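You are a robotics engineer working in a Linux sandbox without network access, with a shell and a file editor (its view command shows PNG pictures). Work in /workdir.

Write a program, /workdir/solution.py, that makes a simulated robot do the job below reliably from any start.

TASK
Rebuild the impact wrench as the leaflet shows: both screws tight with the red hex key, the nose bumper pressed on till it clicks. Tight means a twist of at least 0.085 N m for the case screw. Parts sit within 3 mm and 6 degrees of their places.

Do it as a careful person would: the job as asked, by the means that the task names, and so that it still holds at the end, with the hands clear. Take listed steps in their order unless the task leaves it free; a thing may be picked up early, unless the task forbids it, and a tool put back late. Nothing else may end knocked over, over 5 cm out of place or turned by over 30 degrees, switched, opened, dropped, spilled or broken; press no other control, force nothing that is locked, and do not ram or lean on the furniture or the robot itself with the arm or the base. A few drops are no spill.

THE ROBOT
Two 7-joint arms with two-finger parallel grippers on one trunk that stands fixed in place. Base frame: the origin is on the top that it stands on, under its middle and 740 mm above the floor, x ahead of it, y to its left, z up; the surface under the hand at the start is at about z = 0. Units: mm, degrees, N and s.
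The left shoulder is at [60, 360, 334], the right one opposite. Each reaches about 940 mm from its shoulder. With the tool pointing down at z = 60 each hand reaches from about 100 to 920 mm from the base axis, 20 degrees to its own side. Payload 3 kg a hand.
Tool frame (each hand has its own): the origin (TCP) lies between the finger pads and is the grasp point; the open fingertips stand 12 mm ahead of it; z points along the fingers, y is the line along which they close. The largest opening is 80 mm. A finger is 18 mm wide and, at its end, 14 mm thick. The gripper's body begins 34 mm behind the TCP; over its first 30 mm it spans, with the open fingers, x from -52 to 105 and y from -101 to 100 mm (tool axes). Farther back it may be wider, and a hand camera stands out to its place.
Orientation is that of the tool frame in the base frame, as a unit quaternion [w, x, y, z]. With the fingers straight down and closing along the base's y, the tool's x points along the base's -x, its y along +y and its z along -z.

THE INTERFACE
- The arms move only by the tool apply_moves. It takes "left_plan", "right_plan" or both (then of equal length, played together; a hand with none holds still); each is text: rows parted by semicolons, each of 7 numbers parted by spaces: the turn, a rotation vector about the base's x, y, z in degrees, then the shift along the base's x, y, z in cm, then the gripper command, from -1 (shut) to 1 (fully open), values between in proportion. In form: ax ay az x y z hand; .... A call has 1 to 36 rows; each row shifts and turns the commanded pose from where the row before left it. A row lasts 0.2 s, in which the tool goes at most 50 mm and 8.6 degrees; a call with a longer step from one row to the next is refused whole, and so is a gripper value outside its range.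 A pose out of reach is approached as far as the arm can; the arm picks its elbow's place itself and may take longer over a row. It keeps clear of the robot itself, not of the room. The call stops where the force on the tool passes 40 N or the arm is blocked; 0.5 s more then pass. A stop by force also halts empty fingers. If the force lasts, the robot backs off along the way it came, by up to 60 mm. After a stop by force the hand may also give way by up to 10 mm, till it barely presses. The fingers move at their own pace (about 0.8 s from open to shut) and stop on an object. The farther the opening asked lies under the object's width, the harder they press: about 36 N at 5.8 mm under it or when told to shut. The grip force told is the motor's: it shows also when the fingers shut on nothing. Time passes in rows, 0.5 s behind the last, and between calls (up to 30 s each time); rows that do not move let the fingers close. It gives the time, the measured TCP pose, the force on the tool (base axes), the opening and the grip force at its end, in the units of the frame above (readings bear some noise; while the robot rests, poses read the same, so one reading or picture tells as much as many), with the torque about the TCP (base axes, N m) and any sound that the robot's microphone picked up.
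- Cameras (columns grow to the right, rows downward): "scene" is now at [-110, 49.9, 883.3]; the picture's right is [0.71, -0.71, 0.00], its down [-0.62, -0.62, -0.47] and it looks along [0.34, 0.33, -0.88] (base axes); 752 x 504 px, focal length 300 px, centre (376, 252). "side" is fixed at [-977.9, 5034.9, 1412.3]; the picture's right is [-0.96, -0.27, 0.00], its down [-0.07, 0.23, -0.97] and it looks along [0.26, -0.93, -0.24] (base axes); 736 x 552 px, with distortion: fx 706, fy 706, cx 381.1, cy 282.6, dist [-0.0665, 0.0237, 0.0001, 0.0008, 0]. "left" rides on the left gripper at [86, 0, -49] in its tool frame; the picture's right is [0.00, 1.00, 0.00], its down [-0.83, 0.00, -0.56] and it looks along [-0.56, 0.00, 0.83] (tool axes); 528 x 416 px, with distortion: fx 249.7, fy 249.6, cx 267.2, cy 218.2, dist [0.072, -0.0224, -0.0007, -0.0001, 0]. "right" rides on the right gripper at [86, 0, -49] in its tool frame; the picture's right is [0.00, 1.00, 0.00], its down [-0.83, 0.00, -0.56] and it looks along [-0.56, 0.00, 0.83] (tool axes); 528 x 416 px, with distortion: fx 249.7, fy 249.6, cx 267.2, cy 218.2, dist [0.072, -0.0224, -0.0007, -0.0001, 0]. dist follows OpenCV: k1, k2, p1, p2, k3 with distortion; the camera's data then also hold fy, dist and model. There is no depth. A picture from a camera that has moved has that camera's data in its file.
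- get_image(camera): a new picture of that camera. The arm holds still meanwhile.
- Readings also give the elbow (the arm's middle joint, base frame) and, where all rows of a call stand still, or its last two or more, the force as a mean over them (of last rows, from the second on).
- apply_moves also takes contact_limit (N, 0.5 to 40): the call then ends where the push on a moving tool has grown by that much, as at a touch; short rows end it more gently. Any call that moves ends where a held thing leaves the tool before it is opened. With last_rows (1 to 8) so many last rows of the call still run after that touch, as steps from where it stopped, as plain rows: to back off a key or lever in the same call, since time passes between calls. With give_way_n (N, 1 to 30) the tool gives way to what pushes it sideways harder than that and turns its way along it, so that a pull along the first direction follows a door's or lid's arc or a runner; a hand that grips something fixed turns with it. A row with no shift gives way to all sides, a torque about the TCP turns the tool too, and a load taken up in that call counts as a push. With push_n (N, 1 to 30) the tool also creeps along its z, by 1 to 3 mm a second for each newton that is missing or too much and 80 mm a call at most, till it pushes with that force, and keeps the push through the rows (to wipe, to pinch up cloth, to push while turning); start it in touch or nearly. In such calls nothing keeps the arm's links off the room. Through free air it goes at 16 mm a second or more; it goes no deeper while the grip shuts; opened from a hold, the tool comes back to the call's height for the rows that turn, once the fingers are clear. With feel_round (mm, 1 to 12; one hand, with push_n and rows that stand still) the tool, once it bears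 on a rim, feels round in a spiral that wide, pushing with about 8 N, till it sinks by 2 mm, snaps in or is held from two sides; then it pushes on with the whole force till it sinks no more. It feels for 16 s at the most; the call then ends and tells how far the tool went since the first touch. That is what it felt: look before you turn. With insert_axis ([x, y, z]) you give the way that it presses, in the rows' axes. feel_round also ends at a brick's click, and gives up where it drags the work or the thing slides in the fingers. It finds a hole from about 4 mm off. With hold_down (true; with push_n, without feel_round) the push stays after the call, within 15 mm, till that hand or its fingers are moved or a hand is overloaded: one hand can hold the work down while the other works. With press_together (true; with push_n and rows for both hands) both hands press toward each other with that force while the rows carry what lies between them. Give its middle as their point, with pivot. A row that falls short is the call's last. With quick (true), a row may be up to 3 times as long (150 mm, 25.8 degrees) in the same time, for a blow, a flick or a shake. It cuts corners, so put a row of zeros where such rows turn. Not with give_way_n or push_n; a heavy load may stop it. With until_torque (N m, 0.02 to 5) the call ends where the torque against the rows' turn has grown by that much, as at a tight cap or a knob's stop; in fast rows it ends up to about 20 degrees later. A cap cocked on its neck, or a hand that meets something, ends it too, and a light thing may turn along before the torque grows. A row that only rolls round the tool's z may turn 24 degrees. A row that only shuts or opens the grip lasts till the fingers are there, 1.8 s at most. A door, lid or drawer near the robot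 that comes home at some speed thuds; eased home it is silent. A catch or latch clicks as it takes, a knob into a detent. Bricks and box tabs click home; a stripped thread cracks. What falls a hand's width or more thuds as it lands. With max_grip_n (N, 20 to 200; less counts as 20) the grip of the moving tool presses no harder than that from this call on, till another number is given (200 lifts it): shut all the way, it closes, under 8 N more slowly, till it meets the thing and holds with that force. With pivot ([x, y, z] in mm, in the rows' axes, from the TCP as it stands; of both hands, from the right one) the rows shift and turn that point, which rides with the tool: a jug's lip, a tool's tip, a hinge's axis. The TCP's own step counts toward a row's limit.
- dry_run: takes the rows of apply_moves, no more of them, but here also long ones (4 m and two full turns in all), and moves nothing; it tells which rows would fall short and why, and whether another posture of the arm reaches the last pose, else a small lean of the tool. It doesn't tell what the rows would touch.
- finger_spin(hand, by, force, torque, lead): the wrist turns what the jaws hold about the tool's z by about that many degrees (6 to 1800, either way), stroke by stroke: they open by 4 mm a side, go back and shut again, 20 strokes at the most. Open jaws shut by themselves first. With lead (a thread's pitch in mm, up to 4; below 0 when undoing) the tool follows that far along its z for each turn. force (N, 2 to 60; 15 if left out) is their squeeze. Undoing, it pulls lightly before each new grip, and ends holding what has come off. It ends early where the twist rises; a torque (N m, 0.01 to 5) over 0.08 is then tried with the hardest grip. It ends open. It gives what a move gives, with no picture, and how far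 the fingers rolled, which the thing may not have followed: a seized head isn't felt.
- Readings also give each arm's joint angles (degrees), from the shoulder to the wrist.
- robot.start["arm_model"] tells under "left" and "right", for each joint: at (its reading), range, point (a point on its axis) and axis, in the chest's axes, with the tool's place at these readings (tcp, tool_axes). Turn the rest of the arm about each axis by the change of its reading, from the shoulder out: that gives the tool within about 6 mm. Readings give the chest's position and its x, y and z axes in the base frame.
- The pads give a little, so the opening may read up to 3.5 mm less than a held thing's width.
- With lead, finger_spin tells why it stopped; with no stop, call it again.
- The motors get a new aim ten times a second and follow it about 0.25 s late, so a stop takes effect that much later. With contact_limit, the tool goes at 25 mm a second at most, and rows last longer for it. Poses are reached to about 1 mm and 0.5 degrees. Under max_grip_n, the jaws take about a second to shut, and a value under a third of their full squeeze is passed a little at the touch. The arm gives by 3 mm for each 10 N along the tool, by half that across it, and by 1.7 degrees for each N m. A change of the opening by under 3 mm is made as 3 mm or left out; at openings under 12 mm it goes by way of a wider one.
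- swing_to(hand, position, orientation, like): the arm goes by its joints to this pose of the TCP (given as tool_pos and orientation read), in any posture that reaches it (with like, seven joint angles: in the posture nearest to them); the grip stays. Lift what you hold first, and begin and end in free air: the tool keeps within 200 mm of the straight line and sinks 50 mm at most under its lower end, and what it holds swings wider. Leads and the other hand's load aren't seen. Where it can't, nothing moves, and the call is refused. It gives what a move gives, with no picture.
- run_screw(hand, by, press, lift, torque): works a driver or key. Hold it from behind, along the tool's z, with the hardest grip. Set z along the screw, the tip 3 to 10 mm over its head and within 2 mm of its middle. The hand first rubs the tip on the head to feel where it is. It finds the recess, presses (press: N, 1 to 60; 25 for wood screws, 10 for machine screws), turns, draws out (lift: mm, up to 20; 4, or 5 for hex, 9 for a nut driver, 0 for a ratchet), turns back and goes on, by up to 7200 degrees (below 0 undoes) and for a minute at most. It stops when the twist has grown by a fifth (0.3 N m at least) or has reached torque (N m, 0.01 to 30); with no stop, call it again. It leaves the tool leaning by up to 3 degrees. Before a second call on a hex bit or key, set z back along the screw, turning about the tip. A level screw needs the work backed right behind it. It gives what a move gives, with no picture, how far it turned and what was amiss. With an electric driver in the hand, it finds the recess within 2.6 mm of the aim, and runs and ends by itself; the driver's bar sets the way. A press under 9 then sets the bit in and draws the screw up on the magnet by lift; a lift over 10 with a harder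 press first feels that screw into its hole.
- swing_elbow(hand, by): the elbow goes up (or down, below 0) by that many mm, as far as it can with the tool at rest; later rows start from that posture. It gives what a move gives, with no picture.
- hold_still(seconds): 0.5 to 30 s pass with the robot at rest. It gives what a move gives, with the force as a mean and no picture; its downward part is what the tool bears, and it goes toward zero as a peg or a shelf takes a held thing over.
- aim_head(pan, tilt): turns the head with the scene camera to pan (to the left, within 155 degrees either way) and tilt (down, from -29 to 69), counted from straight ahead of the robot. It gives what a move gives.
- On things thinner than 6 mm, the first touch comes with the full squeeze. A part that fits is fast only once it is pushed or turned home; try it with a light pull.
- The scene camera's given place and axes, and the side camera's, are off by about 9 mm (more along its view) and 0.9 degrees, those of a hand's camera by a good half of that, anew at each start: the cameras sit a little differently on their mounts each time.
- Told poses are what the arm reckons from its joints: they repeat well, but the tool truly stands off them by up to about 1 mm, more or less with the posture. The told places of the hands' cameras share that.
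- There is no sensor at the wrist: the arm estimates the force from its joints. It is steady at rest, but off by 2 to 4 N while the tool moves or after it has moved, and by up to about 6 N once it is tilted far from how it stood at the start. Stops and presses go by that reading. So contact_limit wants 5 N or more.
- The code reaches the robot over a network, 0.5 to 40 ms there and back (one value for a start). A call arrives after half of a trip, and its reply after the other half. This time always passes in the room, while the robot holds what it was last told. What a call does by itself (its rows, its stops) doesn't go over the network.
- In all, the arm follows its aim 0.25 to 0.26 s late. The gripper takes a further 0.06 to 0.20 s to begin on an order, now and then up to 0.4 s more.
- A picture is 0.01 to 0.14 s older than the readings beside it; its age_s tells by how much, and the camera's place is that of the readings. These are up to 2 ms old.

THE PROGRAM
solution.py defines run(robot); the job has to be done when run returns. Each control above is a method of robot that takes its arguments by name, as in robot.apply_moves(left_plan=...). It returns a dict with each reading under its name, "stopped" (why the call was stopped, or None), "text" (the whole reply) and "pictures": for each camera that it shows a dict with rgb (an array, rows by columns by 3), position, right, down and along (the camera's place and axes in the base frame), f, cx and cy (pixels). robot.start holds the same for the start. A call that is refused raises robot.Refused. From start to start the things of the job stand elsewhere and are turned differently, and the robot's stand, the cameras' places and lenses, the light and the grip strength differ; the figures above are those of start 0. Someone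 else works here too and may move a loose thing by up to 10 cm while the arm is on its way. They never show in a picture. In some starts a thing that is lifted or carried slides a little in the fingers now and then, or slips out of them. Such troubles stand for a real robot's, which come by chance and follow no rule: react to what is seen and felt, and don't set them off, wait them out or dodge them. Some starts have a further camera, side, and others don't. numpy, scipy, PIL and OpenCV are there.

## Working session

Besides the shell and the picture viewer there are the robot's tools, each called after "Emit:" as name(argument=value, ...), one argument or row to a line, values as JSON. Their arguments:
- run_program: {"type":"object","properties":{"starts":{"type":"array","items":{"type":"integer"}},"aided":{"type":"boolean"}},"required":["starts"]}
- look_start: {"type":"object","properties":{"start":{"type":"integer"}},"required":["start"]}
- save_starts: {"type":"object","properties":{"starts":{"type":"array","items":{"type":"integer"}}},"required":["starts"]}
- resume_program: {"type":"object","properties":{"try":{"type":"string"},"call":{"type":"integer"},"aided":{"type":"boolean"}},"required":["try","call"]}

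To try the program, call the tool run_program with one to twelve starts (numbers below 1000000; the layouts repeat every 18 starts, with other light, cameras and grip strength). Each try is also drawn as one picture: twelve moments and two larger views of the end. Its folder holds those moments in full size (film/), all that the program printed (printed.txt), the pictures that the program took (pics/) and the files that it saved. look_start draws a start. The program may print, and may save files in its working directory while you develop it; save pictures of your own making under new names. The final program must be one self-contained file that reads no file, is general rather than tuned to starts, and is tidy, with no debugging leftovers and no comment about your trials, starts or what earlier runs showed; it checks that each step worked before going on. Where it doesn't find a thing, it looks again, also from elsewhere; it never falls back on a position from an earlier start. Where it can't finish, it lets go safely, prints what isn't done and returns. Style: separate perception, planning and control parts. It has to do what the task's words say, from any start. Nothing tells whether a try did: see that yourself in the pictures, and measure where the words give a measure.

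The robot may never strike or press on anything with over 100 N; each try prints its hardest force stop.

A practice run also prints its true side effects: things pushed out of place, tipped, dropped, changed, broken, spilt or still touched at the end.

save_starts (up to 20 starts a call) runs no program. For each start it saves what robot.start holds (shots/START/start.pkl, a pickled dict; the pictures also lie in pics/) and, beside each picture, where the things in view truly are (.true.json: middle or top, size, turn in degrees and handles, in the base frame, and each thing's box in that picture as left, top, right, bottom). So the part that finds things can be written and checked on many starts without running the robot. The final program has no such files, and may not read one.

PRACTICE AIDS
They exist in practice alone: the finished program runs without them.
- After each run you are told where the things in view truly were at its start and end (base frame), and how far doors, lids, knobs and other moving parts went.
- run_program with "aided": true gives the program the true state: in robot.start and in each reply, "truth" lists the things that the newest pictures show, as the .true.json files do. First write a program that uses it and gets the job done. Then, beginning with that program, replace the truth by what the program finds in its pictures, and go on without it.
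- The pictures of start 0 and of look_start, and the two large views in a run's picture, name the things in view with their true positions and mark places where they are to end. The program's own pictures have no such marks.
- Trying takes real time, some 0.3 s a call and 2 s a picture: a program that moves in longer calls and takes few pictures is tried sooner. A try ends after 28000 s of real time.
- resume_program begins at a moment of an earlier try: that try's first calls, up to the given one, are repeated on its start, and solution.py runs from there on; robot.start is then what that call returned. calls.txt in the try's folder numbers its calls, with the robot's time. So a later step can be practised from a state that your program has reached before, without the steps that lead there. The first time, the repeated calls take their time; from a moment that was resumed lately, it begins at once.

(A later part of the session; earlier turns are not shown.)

```bash
cd /workdir; cat src/c_eyes.py src/e_ctrl.py
```

```text
class Eyes:
    """Takes pictures with the hands' cameras, and keeps what is known of the bench up to date."""

    SURE = 0.33

    def __init__(self, link, bench):
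        self.link, self.bench = link, bench
        self.cameras = {"left": Camera(), "right": Camera()}

    def look(self, hand):
        picture = self.link.call("get_image", camera=hand.side)["pictures"][hand.side]
        return View(picture, self.cameras[hand.side], hand.gap)

    @staticmethod
    def pads(view):
        return Sighting(view, pads_shape(view.gap), lambda values: inverse(view.camera_at(values)) @ view.tool)

    def place_camera(self, views):
        """Find where a camera sits from where it shows the finger pads, which are the same in all its views."""
        steady = copy(views[0])
        steady.slopes = np.median([view.slopes for view in views], 0)
        starts = [(0, 0, depth, 0, 0, roll) for depth in range(-32, 33) for roll in (-1, 0, 1)]
        start = best_overlay(self.pads(steady), starts, square(16, 0.8))
        fit = fit_edges([self.pads(view) for view in views], start, (5, 5, 8, 0.3, 0.3, 0.5), np.zeros(6), (4, 3, 2, 1.5, 1.5))
        if fit.match < 0.6:
            raise Trouble("a hand's camera does not show its fingers")
        views[0].source.offset = fit.values

    def true_camera(self, views):
        """Find how a camera is turned from pictures of the plate, taken all round one upright axis."""
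        camera, plate = views[0].source, self.bench.plate
        seen = [measure(view, PLATE, plate, [], 7, (-2, 0, 2))[0] for view in views]

        def sighting(view):
            return Sighting(view, PLATE, lambda values: inverse(view.camera_at(values)) @ nudged(plate, values[6:]), view.screens)

        sightings = [sighting(view) for view in views] + [self.pads(views[0])]
        sigmas, prior = (5, 5, 8, 0.6, 0.6, 0.6, 5, 5, 0.4, 0.01, 0.01, 2), np.zeros(12)
        start = np.r_[camera.offset, np.mean([where[:3, 3] for where in seen], 0) - plate[:3, 3], 0, 0, 0]
        fit = fit_edges(sightings, start, sigmas, prior, (6, 5, 4, 3, 2, 1.5, 1.5))
        if fit.match < 0.5:
            return False
        camera.offset = fit.values[:6]
        self.bench.fixtures[JIG] = nudged(plate, fit.values[6:] * (1, 1, 0, 0, 0, 1))
        return True

    def find_fixtures(self, views):
        """Find the jig, the rack and the leaflet. Whether all three are known now."""
        for shape, level in ((JIG, PLATE_HEIGHT), (RACK, 0), (LEAFLET, 0)):
            found = [judge(views, shape, guess, [], 12, shape.turns) for guess in likely_poses(views, shape, level, 2)]
            where, merit = max(found, key=lambda entry: entry[1], default=(None, 0))
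            if merit > self.SURE:
                self.bench.fixtures[shape] = where
        return all(shape in self.bench.fixtures for shape in (JIG, RACK, LEAFLET))

    def guesses(self, views, kind, area):
        """The poses at which parts of a kind may stand."""
        poses = likely_poses(views, kind.shape, kind.level, COUNTS[kind] + 3, area)
        if kind in (SCREW, KEY):
            holes = moved(self.bench.fixtures[RACK], SCREW_HOLES if kind is SCREW else [KEY_HOLE])
            return [standing(hole, yaw_of(min(poses, key=lambda where: length(where[:3, 3] - hole))))
                    for hole in holes if poses]
        fixtures = Room([column for shape, where in self.bench.fixtures.items() if shape is not STAND
                         for column in shape.columns(where)])
        return [where for where in poses if fixtures.distance(where[:3, 3] + (0, 0, 1)) > 3]

    def is_gone(self, views, thing):
        """Whether the pictures show the place of a thing from above, and show it empty."""
        top = moved(thing.pose, thing.kind.shape.patches[0].inside)
        screens = self.bench.screens(thing.pose, thing)
        showing = [view for view in views
                   if apart(view.camera, thing.pose) < view.camera[2, 3] - top[0, 2] and view.shows(top).all() and not any(
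                       shape.hides(moved(inverse(where), top), moved(inverse(where), view.camera[:3, 3])).any()
                       for shape, where in screens)]
        return bool(showing) and paint_share(showing, thing.kind.shape.patches[0].paint, top)[0] < 0.2

    def take_stock(self, views, area=BENCH):
        """Forget the loose parts that are not where they were, and add those that stand in new places."""
        bench, found = self.bench, []
        bench.things = [thing for thing in bench.things if thing.fitted or not self.is_gone(views, thing)]
        for kind, count in COUNTS.items():
            if sum(thing.fitted and thing.kind is kind for thing in bench.things) < count:
                for guess in self.guesses(views, kind, area):
                    if all(apart(guess, thing.pose) > 8 for thing in bench.things):
                        found.append((*judge(views, kind.shape, guess, bench.screens(guess), 5, kind.shape.turns), kind))
        for where, merit, kind in sorted(found, key=lambda entry: -entry[1]):
            free = all(apart(where, thing.pose) > (kind.width + thing.kind.width) / 2 - 2 for thing in bench.things)
            if free and merit > (self.SURE if kind in bench.missing() else 0.5):
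                bench.things.append(Thing(kind, where))

    def find(self, hand, thing, others=False):
        """Look where a loose thing is, and at the others round it if asked. Whether it is still there."""
        view = self.look(hand)
        turns = (-5, 0, 5) if thing.kind.period else (0,)
        where, merit = judge([view], thing.kind.shape, thing.pose, self.bench.screens(thing.pose, thing), 5, turns)
        if merit > 0.25:
            thing.pose = where
        else:
            self.bench.things.remove(thing)
        if others or thing not in self.bench.things:
            self.take_stock([view], thing.pose[:2, 3] + [[-150], [150]])
        return thing in self.bench.things

    def correct_grip(self, view, hand):
        """Find how the held thing lies between the fingers: about as it was taken, unless it has slid or swung."""
        load, kind = hand.load, hand.load.kind
        sighting = Sighting(view, kind.shape, lambda values: inverse(view.camera) @ view.tool @ load.place(values),
                            view.screens + self.bench.screens(view.tool))
        sigmas = np.array((0.5, 0.4, 1.5, 0.4, 1.0 if kind.swing else 0.3, 1.0 if kind.period else 0.01))
        fit = fit_edges([sighting], load.slide, sigmas, np.zeros(6))
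        swings = [(0, 0, 0, 0, swing, 0) for swing in np.arange(-kind.swing, kind.swing + 1, 2)]
        start = best_overlay(sighting, swings, lattice(np.linspace(-1, 1, 5) * (1 + kind.swing / 20), [0], np.arange(-2, 9, 0.5)))
        slid = fit_edges([sighting], start, sigmas, start * (0, 0, 1, 0, 1, 0))
        if slid.match > max(0.4, fit.match + 0.1):
            hand.load = Load(load.thing, load.place(slid.values))
            return slid
        if fit.match > 0.3:
            load.slide = fit.values
        return fit

    def drift(self, view, landmark, screens):
        """The small move from where a landmark was thought to be to where this view shows it."""
        shape, where = landmark
        others = [(thing.kind.shape, thing.pose) for thing in self.bench.things if thing.fitted and thing.kind.shape is not shape]
        seen, match = measure(view, shape, where, screens + others, 3, (-1, 0, 1), 0.7)
        return standing((*seen[:2, 3], where[2, 3]), yaw_of(seen)) @ inverse(where) if match > 0.3 else np.eye(4)

    def aim(self, hand, goal, landmark):
        """The pose of the tool that puts the held thing at its goal."""
        view = self.look(hand)
        self.correct_grip(view, hand)
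        if landmark:
            goal = self.drift(view, landmark, [(hand.load.kind.shape, view.tool @ inverse(hand.load.grip))]) @ goal
        return goal @ hand.load.grip

    def seated(self, hand, kind, where):
        """The pose of a part if it is seen within 3 mm and 6 degrees of a pose on the motor, else None."""
        turns = (-3, 0, 3) if kind.period else (0,)
        seen, match = measure(self.look(hand), kind.shape, where, self.bench.screens(where), 1.6, turns, 1, 1.5)
        miss = way_between(where, seen)
        if match > 0.35 and length(miss[3:]) < 3 and length(miss[:3]) < 6:
            return standing((*seen[:2, 3], where[2, 3]), yaw_of(seen))
        return None

# =============================================================================
# Control
# =============================================================================

class Link:
    """The robot, with its newest readings."""

    def __init__(self, robot):
        self.robot = robot
        self.readings = dict(robot.start)
        self.sounds = []

    @property
    def clicked(self):
        return any("snap" in sound or "click" in sound for sound in self.sounds)

    def call(self, name, **arguments):
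        reply = getattr(self.robot, name)(**arguments)
        self.readings.update(reply)
        self.sounds += [reply["heard"]] if reply.get("heard") else []
        return reply


class Hand:
    """The moves of one arm and its gripper."""

    def __init__(self, link, side):
        self.link, self.side = link, side
        self.kinematics = Kinematics(link.readings["arm_model"][side], link.readings["chest position"])
        self.planner = ArmPlanner(self.kinematics)
        self.opening = self.gap
        self.load = None
        self.aimed = self.pose

    def reading(self, name):
        return np.array(self.link.readings[f"{self.side}_{name}"], float)

    @property
    def pose(self):
        w, x, y, z = self.reading("orientation")
        return pose(self.reading("tool_pos"), Rotation.from_quat([x, y, z, w]).as_rotvec(degrees=True))

    @property
    def joints(self):
        return self.reading("joint angles")

    @property
    def gap(self):
        return float(self.reading("finger_gap"))

    @property
    def held_pose(self):
        return self.pose @ inverse(self.load.grip)

    def call(self, name, **arguments):
        """Make a move, and make sure afterwards that what was held is still there."""
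        reply = self.link.call(name, **arguments)
        if self.load and (self.gap < self.load.kind.width - 5 or "left the tool" in (reply["stopped"] or "")):
            load, self.load = self.load, None
            raise Gone(load.kind, self.pose)
        return reply

    def hold(self, thing):
        """Note that the fingers have shut on a thing, which has thereby come to lie midway between them."""
        inside = inverse(self.pose) @ thing.pose
        inside[1, 3] = 0
        self.load = Load(thing, inside)

    def plan(self, rows):
        """The argument that plays rows of (turn, shift) with the present grip."""
        grip = np.clip(self.opening / 40 - 1, -1, 1)
        text = "; ".join(" ".join(f"{value:.4f}" for value in (*row[:3], *row[3:] / 10, grip)) for row in rows)
        return {f"{self.side}_plan": text}

    def play(self, rows, **options):
        rows = np.array(rows, float).reshape(-1, 6)
        for first in range(0, len(rows), 36):
            reply = self.call("apply_moves", **self.plan(rows[first:first + 36]), **options)
            if reply["stopped"]:
                break
        return reply

    def rows_through(self, targets, step):
        """Rows shift the arm's aim. After a free move that lies nearer to the last target than the reading does."""
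        rows, start = [], self.pose
        miss = way_between(start, self.aimed)
        if length(miss[:3]) < 1 and length(miss[3:]) < 1.5:
            start = nudged(start, 0.6 * np.roll(miss, 3))
        for target, stride in zip(targets, np.broadcast_to(step, len(targets))):
            way = way_between(start, target)
            count = int(max(1, np.ceil(length(way[:3]) / 8), np.ceil(length(way[3:]) / stride)))
            rows += [way / count] * count
            start = target
        return rows

    def glide(self, *targets, step=20.0, **options):
        """Move in straight lines through poses, step mm a row; each leg may have its own step."""
        rows, self.aimed = self.rows_through(targets, step), targets[-1]
        return self.play(rows, **options)

    def settle(self, target):
        """Take out the error that is left at the end of a move, if it is more than the arm's usual one."""
        miss = way_between(self.pose, target)
        if length(miss[:3]) > 0.8 or length(miss[3:]) > 1.1:
            self.glide(target)

    def can_glide(self, *targets):
        reply = self.link.call("dry_run", **self.plan(self.rows_through(targets, 40)[:36]))
        return "would fall short" not in reply["text"]

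    def swing(self, joints, tool=None):
        """Go to a posture joint by joint, in pieces that keep near a straight line."""
        start, end = self.pose, self.kinematics.tool(joints) if tool is None else tool
        half = (self.joints + joints) / 2
        middle, small = self.kinematics.tool(half)[:3, 3], np.abs(joints - self.joints).max() < 20
        if small or (length(middle - (start + end)[:3, 3] / 2) < 130 and middle[2] > min(start[2, 3], end[2, 3]) - 30):
            x, y, z, w = Rotation.from_matrix(end[:3, :3]).as_quat()
            try:
                reply = self.call("swing_to", hand=self.side, position=end[:3, 3].tolist(),
                                  orientation=[float(v) for v in (w, x, y, z)], like=[float(q) for q in joints])
                if reply["stopped"]:
                    raise Trouble(f"the {self.side} arm was stopped: {reply['stopped']}")
                return
            except self.link.robot.Refused as refusal:
                if small:
                    self.planner.barred.append(joints)
                    raise Trouble(f"the {self.side} arm cannot go that way: {refusal}") from refusal
        self.swing(half)
        self.swing(joints, tool)

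    def set_fingers(self, opening, **options):
        self.opening = opening
        return self.play(np.zeros((2, 6)), **options)
```

```bash
cd /workdir; sed -n 1,330p src/d_plan.py
```

```text
# =============================================================================
# Planning
# =============================================================================

def joint_turns(axis, angles):
    """Rotation matrices about y or z, one for each angle."""
    c, s = np.cos(np.radians(angles)), np.sin(np.radians(angles))
    o, i = np.zeros_like(c), np.ones_like(c)
    rows = [c, o, s, o, i, o, -s, o, c] if axis == "y" else [c, -s, o, s, c, o, o, o, i]
    return np.stack(rows, -1).reshape(np.shape(angles) + (3, 3))


class Kinematics:
    """One arm. With all joints at zero it points straight up, its axes along z and y in turn."""

    AXES = "zyzyzyz"

    def __init__(self, model, chest):
        frame, points, signs = np.eye(4), [], []
        for point, axis, reading, name in zip(model["point"], model["axis"], model["at"], self.AXES):
            points.append(moved(frame, point))
            signs.append(np.sign((frame[:3, :3] @ axis)["xyz".index(name)]))
            undo = pose(point, -reading * np.array(axis) / length(axis)) @ pose(-np.array(point))
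            frame = frame @ undo
        self.signs = np.array(signs)
        self.range = np.array(model["range"], float)
        self.shoulder = points[0] + chest
        flat = np.array([1, 0, 1])
        self.upper = (points[3] - points[0]) * flat
        self.fore = (points[5] - points[3]) * flat
        self.wrist = (moved(frame, model["tcp"]) - points[5]) * flat

    def links(self, joints):
        """Orientations and origins of the seven links, for many postures. The last is the tool."""
        angles = np.atleast_2d(joints) * self.signs
        turn, place, links = np.eye(3), np.tile(self.shoulder, (len(angles), 1)), []
        for index, axis in enumerate(self.AXES):
            offset = {3: self.upper, 4: self.fore, 6: self.wrist}.get(index)
            if offset is not None:
                place = place + turn @ offset
            turn = turn @ joint_turns(axis, angles[:, index])
            links.append((turn, place))
        return links

    def tool(self, joints):
        turn, place = self.links(joints)[6]
        matrix = pose(place[0])
        matrix[:3, :3] = turn[0]
        return matrix

    def margin(self, joints):
        """How far the nearest joint is from its end."""
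        return np.minimum(joints - self.range[:, 0], self.range[:, 1] - joints).min(-1)

    def postures(self, tool, step=3.0):
        """The postures that reach a pose, sampled along the range of the last joint."""
        q7 = np.arange(self.range[6, 0] + 1, self.range[6, 1], step) * self.signs[6]
        hand = tool[:3, :3] @ joint_turns("z", -q7)
        back = np.einsum("nji,nj->ni", hand, self.shoulder - (tool[:3, 3] - hand @ self.wrist))
        upper, fore = length(self.upper), length(self.fore)
        straight = np.arctan2(self.upper[0], self.upper[2]) - np.arctan2(self.fore[0], self.fore[2])
        found = []
        with np.errstate(invalid="ignore", divide="ignore"):
            bend = np.arccos((length(back) ** 2 - upper ** 2 - fore ** 2) / (2 * upper * fore))
            q4 = np.degrees(straight + bend)
            seen = -joint_turns("y", -q4) @ self.upper - self.fore
            spread = np.arccos(seen[:, 2] / np.hypot(back[:, 0], back[:, 2]))
            for side in (1, -1):
                q6 = np.degrees(side * spread - np.arctan2(back[:, 0], back[:, 2]))
                level = np.einsum("nij,nj->ni", joint_turns("y", q6), back)
                q5 = np.degrees(np.arctan2(0, seen[:, 0]) - np.arctan2(level[:, 1], level[:, 0]))
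                lower = joint_turns("y", q4) @ joint_turns("z", q5) @ joint_turns("y", q6)
                arm = hand @ lower.transpose(0, 2, 1)
                for lean in (1, -1):
                    q1 = np.degrees(np.arctan2(lean * arm[:, 1, 2], lean * arm[:, 0, 2]))
                    q2 = lean * np.degrees(np.arccos(arm[:, 2, 2]))
                    q3 = np.degrees(np.arctan2(lean * arm[:, 2, 1], -lean * arm[:, 2, 0]))
                    found.append(np.stack([q1, q2, q3, q4, wrapped(q5), wrapped(q6), q7], -1) * self.signs)
            found = np.concatenate(found)
            return found[self.margin(found) > 1]

    def follow(self, joints, tool):
        """The posture that the arm slides into on a straight way to a pose, or None."""
        joints = np.array(joints, float)
        for _ in range(150):
            links = self.links(joints)
            now = self.tool(joints)
            error = np.r_[tool[:3, 3] - now[:3, 3], 200 * np.radians(turn_between(now, tool))]
            if length(error) < 0.3:
                return joints
            axes = np.array([turn[0][:, "xyz".index(name)] for (turn, _), name in zip(links, self.AXES)])
            axes *= self.signs[:, None]
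            arms = now[:3, 3] - np.array([place[0] for _, place in links])
            jacobian = np.r_[np.cross(axes, arms).T, 200 * axes.T]
            error *= min(1, 20 / length(error))
            joints += np.degrees(jacobian.T @ np.linalg.solve(jacobian @ jacobian.T + 25 * np.eye(6), error))
            if self.margin(joints) < 0.5:
                return None
        return None


def along(start, end, radius, count):
    return [(*point, radius) for point in np.linspace(start, end, count)]


# Spheres (x, y, z, radius) that cover the links, in the links' own frames.
LINK_SPHERES = {
    0: along((0, 0, -270), (0, 0, -60), 65, 5) + along((0, -70, 0), (0, 70, 0), 62, 3),
    2: along((0, 0, 110), (0, 0, 240), 62, 3) + along((82, -55, 316), (82, 55, 316), 58, 3),
    4: along((0, 0, -290), (0, 0, -190), 58, 3) + along((0, -5, 0), (0, 80, 0), 50, 3)
       + along((0, 70, -140), (0, 85, -70), 35, 2),
    5: along((-88, 0, -35), (-88, 0, 60), 48, 3),
    6: along((0, -80, -85), (0, 80, -85), 27, 7) + along((0, -82, -55), (0, 82, -55), 25, 7)
       + along((-33, 0, -62), (88, 0, -55), 22, 5) + along((0, -65, -120), (0, 65, -120), 26, 2)
       + along((0, -40, -12), (0, 40, -12), 24, 3),
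}
FINGERTIP = 12.0
PALM = 34.0


def box_points(low, high, step=7.0):
    """Points on the faces of a box."""
    ticks = [np.linspace(a, b, int(np.ceil((b - a) / step)) + 1) for a, b in zip(low, high)]
    grid = np.stack(np.meshgrid(*ticks), -1).reshape(-1, 3)
    return grid[(np.isclose(grid, low) | np.isclose(grid, high)).any(1)]


def finger_boxes(gap):
    """Boxes (low corner, high corner) round the fingers, in the tool frame."""
    half = gap / 2
    one = [((-9, half, -8), (9, half + 14, FINGERTIP)), ((-10.5, half, -PALM), (10.5, half + 26, -8))]
    return one + [((a[0], -b[1], a[2]), (b[0], -a[1], b[2])) for a, b in one]


HAND_BODY = np.concatenate([box_points((-24, -102, -62), (24, 102, -PALM), 10),
                            box_points((-53, -20, -62), (-24, 20, -42), 10),
                            box_points((64, -18, -62), (94, 18, -PALM), 10),
                            box_points((94, -18, -70), (108, 18, -50), 10)])


def hand_points(gap):
    return np.concatenate([HAND_BODY] + [box_points(*box) for box in finger_boxes(gap)])


class Room:
    """What stands on the bench, as upright columns with rounded corners."""

    def __init__(self, columns):
        self.columns = np.array(columns, float).reshape(-1, 7)

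    def distance(self, points, far=60.0):
        """From each point to the nearest column, or far if none is nearer."""
        flat = points.reshape(-1, 3)
        nearest = np.full(len(flat), float(far))
        low, high = flat.min(0), flat.max(0)
        for x, y, yaw, half_x, half_y, radius, top in self.columns:
            reach = np.hypot(half_x, half_y) + radius + far
            if top + far < low[2] or np.any(low[:2] > (x + reach, y + reach)) or np.any(high[:2] < (x - reach, y - reach)):
                continue
            c, s, _ = heading(yaw)
            dx, dy, over = flat[:, 0] - x, flat[:, 1] - y, flat[:, 2] - top
            u, v = np.abs(c * dx + s * dy) - half_x, np.abs(c * dy - s * dx) - half_y
            aside = np.hypot(np.maximum(u, 0), np.maximum(v, 0)) + np.minimum(np.maximum(u, v), 0) - radius
            gap = np.hypot(np.maximum(aside, 0), np.maximum(over, 0)) + np.minimum(np.maximum(aside, over), 0)
            nearest = np.minimum(nearest, gap)
        return nearest.reshape(points.shape[:-1])


@dataclass(eq=False)
class Thing:
    kind: Kind
    pose: np.ndarray
    fitted: bool = False


class Load:
    """A thing in the fingers: its pose in the tool frame when it was taken, and its slide since then."""

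    def __init__(self, thing, taken):
        self.thing, self.kind, self.taken, self.slide = thing, thing.kind, taken, np.zeros(6)
        self.touch = pose((0, 0, 6), (0, np.degrees(np.arctan2(-taken[0, 2], -taken[2, 2])), 0))

    def place(self, slide):
        """Its pose in the tool frame after a slide. The slide's origin is where the pads touch, its z points down."""
        return self.touch @ pose(slide[:3], slide[3:]) @ inverse(self.touch) @ self.taken

    @property
    def grip(self):
        """The pose of the tool in the thing's frame."""
        return inverse(self.place(self.slide))


class Bench:
    """What is known of the places of things. A thing that a hand holds is not among them."""

    # Loose things may get moved, so ways through the air keep above the tallest of them.
    COVER = Room([(350, 50, 0, 300, 600, 0, 92)])
    # The wall behind the bench, the posts at its ends and what stands on the next benches.
    SHED = [(840, 0, 0, 100, 3000, 0, 3000), *((840, y, 0, 200, 300, 0, 3000) for y in (1000, -1000)),
            *((400, y, 0, 500, 450, 0, 260) for y in (1400, -1400))]
    FAR_SIDE = [(720 + 8.5 * step, 50, 0, 220 - 8.5 * step, 650, 0, 33 * (step + 1)) for step in range(8)]

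    def __init__(self):
        self.fixtures = {}
        self.things = []

    @property
    def plate(self):
        return self.fixtures[JIG]

    def resolve(self, seat):
        """A seat that is given in the frame of its base, in the robot's frame."""
        where = next((thing.pose for thing in self.things if thing.fitted and thing.kind.shape is seat.base), self.plate)
        return replace(seat, pose=where @ seat.pose, landmark=(seat.base, where))

    def loose(self, kind=None):
        return [thing for thing in self.things if not thing.fitted and kind in (None, thing.kind)]

    def missing(self):
        return [kind for kind, count in COUNTS.items() if sum(thing.kind is kind for thing in self.things) < count]

    def height_at(self, where):
        """The top of what stands near a place."""
        return max([thing.pose[2, 3] + thing.kind.height for thing in self.things if apart(thing.pose, where) < 50], default=0)

    def shapes(self, *without):
        """The shapes and poses of all that stands on the bench."""
        return [*self.fixtures.items(), *((thing.kind.shape, thing.pose) for thing in self.things if thing not in without)]

    def screens(self, where, *without):
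        """The shapes and poses of what may hide a place from a hand's camera."""
        return [(shape, at) for shape, at in self.shapes(*without) if apart(at, where) < shape.reach + 90 and shape is not LEAFLET]

    def room(self, *without):
        """All that is in the way. Till the leaflet is found, the whole far side of the bench counts as taken."""
        columns = [column for shape, where in self.shapes(*without) for column in shape.columns(where)]
        return Room(columns + self.SHED + ([] if LEAFLET in self.fixtures else self.FAR_SIDE))


@dataclass
class Seat:
    """Where a thing belongs. It meets the work when its foot is entry above there, and clears all at top."""
    pose: np.ndarray
    entry: float
    top: float
    period: float = 0       # the turn after which the thing fits again; 0 if it fits at any turn
    base: Shape = PLATE     # what the seat is on
    drop: float = 0         # how far the thing sinks once it is let go
    landmark: tuple = None  # the shape and the pose of the base, once they are known

    @property
    def hovers(self):
        return self.top + 22, self.top + 10, max(self.entry + 10, self.top - 25)


class ArmPlanner:
    """Chooses postures and ways for one arm that keep clear of the room and of the robot."""

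    MAST = np.array(along((3, 0, 105), (-135, 0, 830), 26, 28) + along((-60, 0, 100), (60, 0, 100), 26, 5)
                    + [(0, 0, 35, 50)])
    PEDESTALS = Room([(60, y, 0, 0, 0, 91, 141) for y in (360, -360)])
    PARKS = [np.array([turn, -20, -80 - turn, 105, 0, 80, -60.0]) for turn in (40, 10, 70)]

    def __init__(self, kinematics):
        self.kinematics = kinematics
        self.random = np.random.default_rng(0)
        self.barred = []    # postures that the robot has refused to take

    def spheres(self, joints, load=()):
        """Centres, radii and links of the spheres that cover the arm and its load."""
        links = self.kinematics.links(joints)
        centres, radii, owners = [], [], []
        for index, spheres in LINK_SPHERES.items():
            spheres = np.array(spheres + (list(load) if index == 6 else []), float)
            if index < 6:
                spheres[:, 1] *= self.kinematics.signs[0]
            turn, place = links[index]
            centres.append(np.einsum("nij,kj->nki", turn, spheres[:, :3]) + place[:, None])
            radii.append(spheres[:, 3])
            owners.append(np.full(len(spheres), index))
        return np.concatenate(centres, 1), np.concatenate(radii), np.concatenate(owners)

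    def body(self, joints):
        """The whole arm as spheres, for the other arm to avoid."""
        centres, radii, _ = self.spheres(joints)
        return np.c_[centres[0], radii]

    def clearance(self, joints, room, other, load=(), with_hand=True):
        """The smallest gap round the arm in each posture. The robot guards itself, so its gaps count for more."""
        centres, radii, owners = self.spheres(joints, load)
        moving = (owners > 0) & (with_hand | (owners < 6))
        to_room = np.minimum(room.distance(centres[:, moving], 110), centres[:, moving, 2]) - radii[moving]
        outer, inner = owners >= 5, owners == 0
        own = length(centres[:, outer, None] - centres[:, None, inner]) - radii[outer, None] - radii[inner]
        fixed = np.r_[self.MAST, other]
        others = length(centres[:, owners > 0, None] - fixed[:, :3]) - radii[owners > 0, None] - fixed[:, 3]
        pedestals = self.PEDESTALS.distance(centres[:, moving], 110) - radii[moving]
        to_robot = np.minimum.reduce([own.min((1, 2)), others.min((1, 2)), pedestals.min(1)])
        return np.minimum(to_room.min(1), to_robot + 12)

    def awkwardness(self, joints):
        """Zero for an arm that lies in one upright plane with its joints far from their ends."""
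        joints = np.atleast_2d(joints)
        swivel = np.abs(joints[:, 2]) + np.abs(joints[:, 4])
        stretched = np.maximum(0, 60 - joints[:, 3])
        return 0.15 * swivel + 1.5 * np.maximum(0, 12 - self.kinematics.margin(joints)) + 0.6 * stretched

    def posture_for(self, tools, room, other, now):
        """The cost and the posture from which the arm best slides through these poses in turn, or None."""
        options = self.kinematics.postures(tools[0])
        for joints in self.barred:
            options = options[np.abs(options - joints)[:, :6].max(1) > 12]
        if not len(options):
            return None
        costs = self.awkwardness(options) + 0.05 * np.abs(options - now).max(1)
        order = np.argsort(costs)[:70]
        gaps = self.clearance(options[order], room, other, with_hand=False)
        order = order[np.argsort(costs[order] + np.maximum(0, 40 - gaps))][:np.count_nonzero(gaps > 12)]
        best = None
        for index in order[np.unique(np.geomspace(1, len(order), 5).astype(int)) - 1] if len(order) else []:
            if best and costs[index] > best[0] - 3:
                break
            way = [options[index]]
            for tool in tools[1:]:
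                way.append(self.kinematics.follow(way[-1], tool))
                if way[-1] is None:
                    break
            else:
                gap = self.clearance(np.array(way), room, other, with_hand=False).min()
```

```bash
cd /workdir; sed -n 331,600p src/d_plan.py
```

```text
                strain = self.awkwardness(np.array(way))
                cost = costs[index] + strain.max() - strain[0] + max(0, 40 - gap)
                if gap > 12 and (best is None or cost < best[0]):
                    best = (cost, way[0])
        return best

    def way(self, start, end, rooms, other, load=(), attempts=300):
        """Postures to go through, joint by joint in straight lines, from one posture to another, or None."""
        ends = [self.clearance(np.array([start, end]), room, other, load) for room in rooms]

        def free(*stops):
            steps = np.concatenate([np.linspace(a, b, int(np.abs(b - a).max() / 2) + 2) for a, b in zip(stops, stops[1:])])
            for room, gaps in zip(rooms, ends):
                needed = np.full(len(steps), 25.0)
                for posture, gap in zip((start, end), gaps):
                    needed = np.minimum(needed, gap - 3 + 0.4 * np.abs(steps - posture).max(1))
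                if any(np.any(self.clearance(steps[some], room, other, load) < needed[some])
                       for some in (slice(0, None, 6), slice(None))):
                    return False
            return True

        if free(start, end):
            return [end]
        lifted = [[self.kinematics.follow(posture, raised(self.kinematics.tool(posture), by)) for by in (50, 110, 180)]
                  for posture in (start, end)]
        for first, second in zip(*lifted):
            for stops in ([first], [second], [first, second]):
                if all(stop is not None for stop in stops) and free(start, *stops, end):
                    return stops + [end]
        folded = [np.array([posture[0] + share * posture[2], -15, 0, 115, 0, 60, posture[6]])
                  for share in (1, 0) for posture in (start, (start + end) / 2, end)]
        for stops in ([folded[1]], [folded[0]], [folded[2]], folded[0:3:2], [folded[4]], folded[3::2]):
            if self.kinematics.margin(np.array(stops)).min() > 5 and free(start, *stops, end):
                return stops + [end]
        low, high = self.kinematics.range.T + np.array([[8], [-8]])
        for attempt in range(attempts):
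            shares = (0.5,) if attempt % 2 else (0.25, 0.75)
            stops = [np.clip(start + share * (end - start) + self.random.normal(0, 8 + attempt / 8, 7), low, high)
                     for share in shares]
            if self.clearance(np.array(stops), rooms[-1], other, load).min() > 25 and free(start, *stops, end):
                return stops + [end]
        return None


OTHER = {"left": "right", "right": "left"}
LEANS = (8, 14, 20, 27, 35, -8, -16, -24, -34, -45)


def grip_pose(thing, turn, lean, slide):
    """A pose of the tool in which it holds a thing.

    The fingers lean away from the camera by lean, and the thing lies slide off their middle, away from the camera.
    """
    cos, sin, _ = heading(lean)
    floor = max(thing.kind.floor, 0.7 - thing.pose[2, 3])
    rise = floor + FINGERTIP * cos + 9 * abs(sin)
    touch = (floor + min(thing.kind.height, floor + 18)) / 2
    back = (rise - touch) * sin / cos + slide
    return thing.pose @ pointing_down((0, 0, rise) - back * heading(turn), turn) @ pose(turn=(0, -lean, 0))


def backed_off(tool, by):
    return tool @ pose((0, 0, -by))


def load_of(kind, grip):
    """Small spheres, in the tool frame, round the lower rims of a held thing."""
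    rims = [corners[:len(corners) // 2:1 + len(corners) // 18] for corners in (solid.corners() for solid in kind.shape.solids)]
    return [(*point, 3) for point in moved(inverse(grip), np.concatenate(rims))]


@dataclass
class Reach:
    """How an arm gets to a pose: it swings to joints, where the tool is at hover, while the other arm is parked."""
    side: str
    tool: np.ndarray
    hover: np.ndarray
    joints: np.ndarray
    park: np.ndarray
    cost: float


class Planner:
    """Chooses the hand, the grip and the posture for taking and for placing things."""

    def __init__(self, hands, bench):
        self.hands, self.bench = hands, bench

    def hand_cost(self, tools, gap, room, least):
        """A cost for how near the hand comes to anything, or None if it comes nearer than least."""
        points = np.array([moved(tool, hand_points(gap)) for tool in tools])
        near = room.distance(points).min()
        if near < least or points[..., 2].min() < 0.5 or ArmPlanner.PEDESTALS.distance(points).min() < 11:
            return None
        return 2.5 * max(0, 20 - near)

    def reach(self, side, tool, hovers, room, near=None):
        """The best way for one arm to a pose, by way of one near it, from the first hover that serves, or None."""
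        hand, idle = self.hands[side], self.hands[OTHER[side]]
        then = [tool] if near is None else [near, tool]
        parks = sorted(ArmPlanner.PARKS, key=lambda park: np.abs(park - idle.joints).max())
        near_idle = length(tool[:2, 3] - idle.kinematics.shoulder[:2]) < 300
        best = None
        for lower, hover in enumerate(hovers):
            for other, park in enumerate(parks if near_idle else parks[:1]):
                extra = 8 * lower + 4 * bool(other) + 10 * (np.abs(park - idle.joints).max() > 40)
                if best and best.cost < extra + 5:
                    continue
                found = hand.planner.posture_for([hover, *then], room, idle.planner.body(park), hand.joints)
                if found and (best is None or found[0] + extra < best.cost):
                    best = Reach(side, tool, hover, found[1], park, found[0] + extra)
            if best:
                break
        return best

    @staticmethod
    def cheapest(options, solve, failed, best=None):
        """Solve (cost, side, tool) options, cheap ones first, passing over those like the ones that failed."""
        for cost, side, tool in sorted(options, key=lambda option: option[0]):
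            if best and best.cost < cost + 8:
                break
            if any(side == bad.side and apart(tool, bad.tool) < 8 and length(turn_between(tool, bad.tool)) < 9
                   for bad in failed):
                continue
            found = solve(side, tool)
            if found:
                found.cost += cost
                best = found if best is None or found.cost < best.cost else best
        return best

    def grips(self, thing, room, lean):
        """The (cost, side, tool) options in which a hand fits round a thing."""
        kind, options = thing.kind, []
        styles = [(tilt, max(kind.slide, 3 * (tilt > 0))) for tilt in LEANS] if lean else [(0, kind.slide), (0, 4)]
        for tilt, slide in dict.fromkeys(styles):
            for turn in kind.turns or range(0, 360, 10 if lean else 15):
                tool = grip_pose(thing, turn, tilt, slide)
                cost = self.hand_cost([tool, backed_off(tool, 35)], kind.opening, room, 3)
                if cost is not None:
                    cost += abs(tilt) + 20 * (lean or slide != kind.slide)
                    options += [(cost + self.bias(side, tool), side, tool) for side in self.hands]
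        return options

    def taking(self, thing, seat=None, failed=(), without=()):
        """How to take a thing so that it can be put at its seat, if it has one, or None."""
        room = self.bench.room(thing, *without)

        def solve(side, tool):
            near = backed_off(tool, thing.kind.close_look)
            hovers = [backed_off(tool, by) for by in thing.kind.hovers] + [self.outward(side, near)] * (thing.kind is KEY)
            found = self.reach(side, tool, hovers, room, near)
            if found and seat:
                then = self.placing(side, thing, inverse(thing.pose) @ tool, seat, first=True)
                if then is None:
                    return None
                found.cost += then.cost / 2
            return found

        best = self.cheapest(self.grips(thing, room, False), solve, failed)
        if (best is None or best.cost > 70) and thing.kind not in (WASHER, KEY):
            best = self.cheapest(self.grips(thing, room, True), solve, failed, best)
        return best

    def blocker(self, thing, failed):
        """A loose neighbour that can be taken, and without which the thing can be taken too, or None."""
        neighbours = [other for other in self.bench.loose() if other is not thing and not other.kind.level]
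        for other in sorted(neighbours, key=lambda other: apart(other.pose, thing.pose)):
            if apart(other.pose, thing.pose) < 200 and self.taking(thing, None, failed, [other]) and self.taking(other):
                return other
        return None

    def free_places(self, side, thing):
        """Seats on the bare bench with room all round, the handiest first."""
        x, y = np.meshgrid(np.arange(200, 501, 30), np.arange(-450, 551, 30))
        spots = np.c_[x.ravel(), y.ravel(), np.ones(x.size)]
        space = np.minimum(self.bench.room(thing).distance(spots, 200), ArmPlanner.PEDESTALS.distance(spots, 200) - 30)
        costs = [self.bias(side, pose(spot)) + 0.01 * length(spot[:2] - self.bench.plate[:2, 3]) + max(0, 130 - gap)
                 for spot, gap in zip(spots, space)]
        return [Seat(pose((*spots[index, :2], 0)), 6, 100) for index in np.argsort(costs)[:6]]

    def looking(self, side, point, distance, slant=0.0, bearings=range(0, 360, 30), failed=()):
        """How to have a hand's camera look at a point from a distance, slant off the vertical, or None."""
        room, options = self.bench.room(), []
        for bearing in bearings:
            camera = pointing_down(point, bearing) @ pose(turn=(0, -slant, 0)) @ pose((0, 0, -distance), (0, 0, 90))
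            tool = camera @ inverse(MOUNT)
            if room.distance(moved(tool, hand_points(80))).min() > 35:
                options.append((0, side, tool))

        def solve(_, tool):
            found = self.reach(side, tool, [tool], room)
            if found and self.hands[side].planner.clearance(found.joints, room, self.idle_body(found)) > 25:
                return found
            return None

        return self.cheapest(options, solve, failed)

    def hovering(self, side, where):
        """How to hold the tool pointing down at a place, or None."""
        options = [(0, side, pointing_down(where[:3, 3], yaw)) for yaw in range(0, 360, 60)]
        return self.cheapest(options, lambda _, tool: self.reach(side, tool, [tool], self.bench.room()), ())

    def outward(self, side, tool):
        """A pose a little higher and farther out, for a hand that is too close to its shoulder to go straight up."""
        away = (tool[:3, 3] - self.hands[side].kinematics.shoulder) * (1, 1, 0)
        return shifted(tool, 35 * away / length(away) + (0, 0, 15))

    def idle_body(self, reach):
        return self.hands[OTHER[reach.side]].planner.body(reach.park)

    def bias(self, side, tool):
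        """A small cost for poses that are not at a handy distance from the shoulder."""
        distance = length(tool[:2, 3] - self.hands[side].kinematics.shoulder[:2])
        return 0.1 * max(0, 330 - distance, distance - 650)

    def placing(self, side, thing, grip, seat, failed=(), first=False):
        """How to bring a held thing to its seat, or None."""
        room = self.bench.room(thing)
        yaws = np.arange(0, 360, seat.period) if seat.period else np.arange(0, 360, 30) - yaw_of(grip)
        options = []
        for yaw in yaws:
            tool = seat.pose @ standing((0, 0, 0), yaw) @ grip
            cost = self.hand_cost([tool], thing.kind.release, room, 0.3 if first else -2)
            if cost is not None:
                options.append((cost, side, tool))

        def solve(_, tool):
            near = raised(tool, seat.entry + 5)
            hovers = [raised(tool, by) for by in seat.hovers] + [self.outward(side, near)] * (thing.kind is KEY)
            return self.reach(side, tool, hovers, room, near)

        if first:
            for cost, _, tool in sorted(options, key=lambda option: option[0]):
                found = solve(side, tool)
                if found:
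                    found.cost += cost
                    return found
            return None
        return self.cheapest(options, solve, failed)


# The parts in the leaflet's order, each with its seat.
ASSEMBLY = [
    *((GEAR, Seat(standing(PIN_RADIUS * heading(bearing)), 12, 12)) for bearing in PIN_BEARINGS),
    (SPINDLE, Seat(standing((0, 0, 0)), 12, 12)),
    (SEAT, Seat(standing((0, 0, 16.7)), 51, 51)),
    (SPRING, Seat(standing((0, 0, 20)), 48, 48)),
    (HAMMER, Seat(standing((0, 0, 41), 90), 27, 27, 180)),
    (ANVIL, Seat(standing((0, 0, 61), 90), 8, 8, 180)),
    (WASHER, Seat(standing((0, 0, 11)), 39, 39, base=ANVIL.shape, drop=3.5)),
    (CASE, Seat(standing((0, 0, 0), 90), 110, 110, 180)),
    *((SCREW, Seat(standing((x, 0, -1)), 60, 111, base=CASE.shape)) for x in (HOLE_RADIUS, -HOLE_RADIUS)),
]
SCREW_HEADS = [Seat(standing((x, 0, 71)), 1, 39, base=CASE.shape) for x in (HOLE_RADIUS, -HOLE_RADIUS)]
NOSE = Seat(standing((0, 0, 79)), 12, 31, base=CASE.shape)


def home_of(thing):
    """The place from which a held thing was taken."""
    return Seat(thing.pose, thing.kind.sunk, 75, 360 * bool(thing.kind.period))
```

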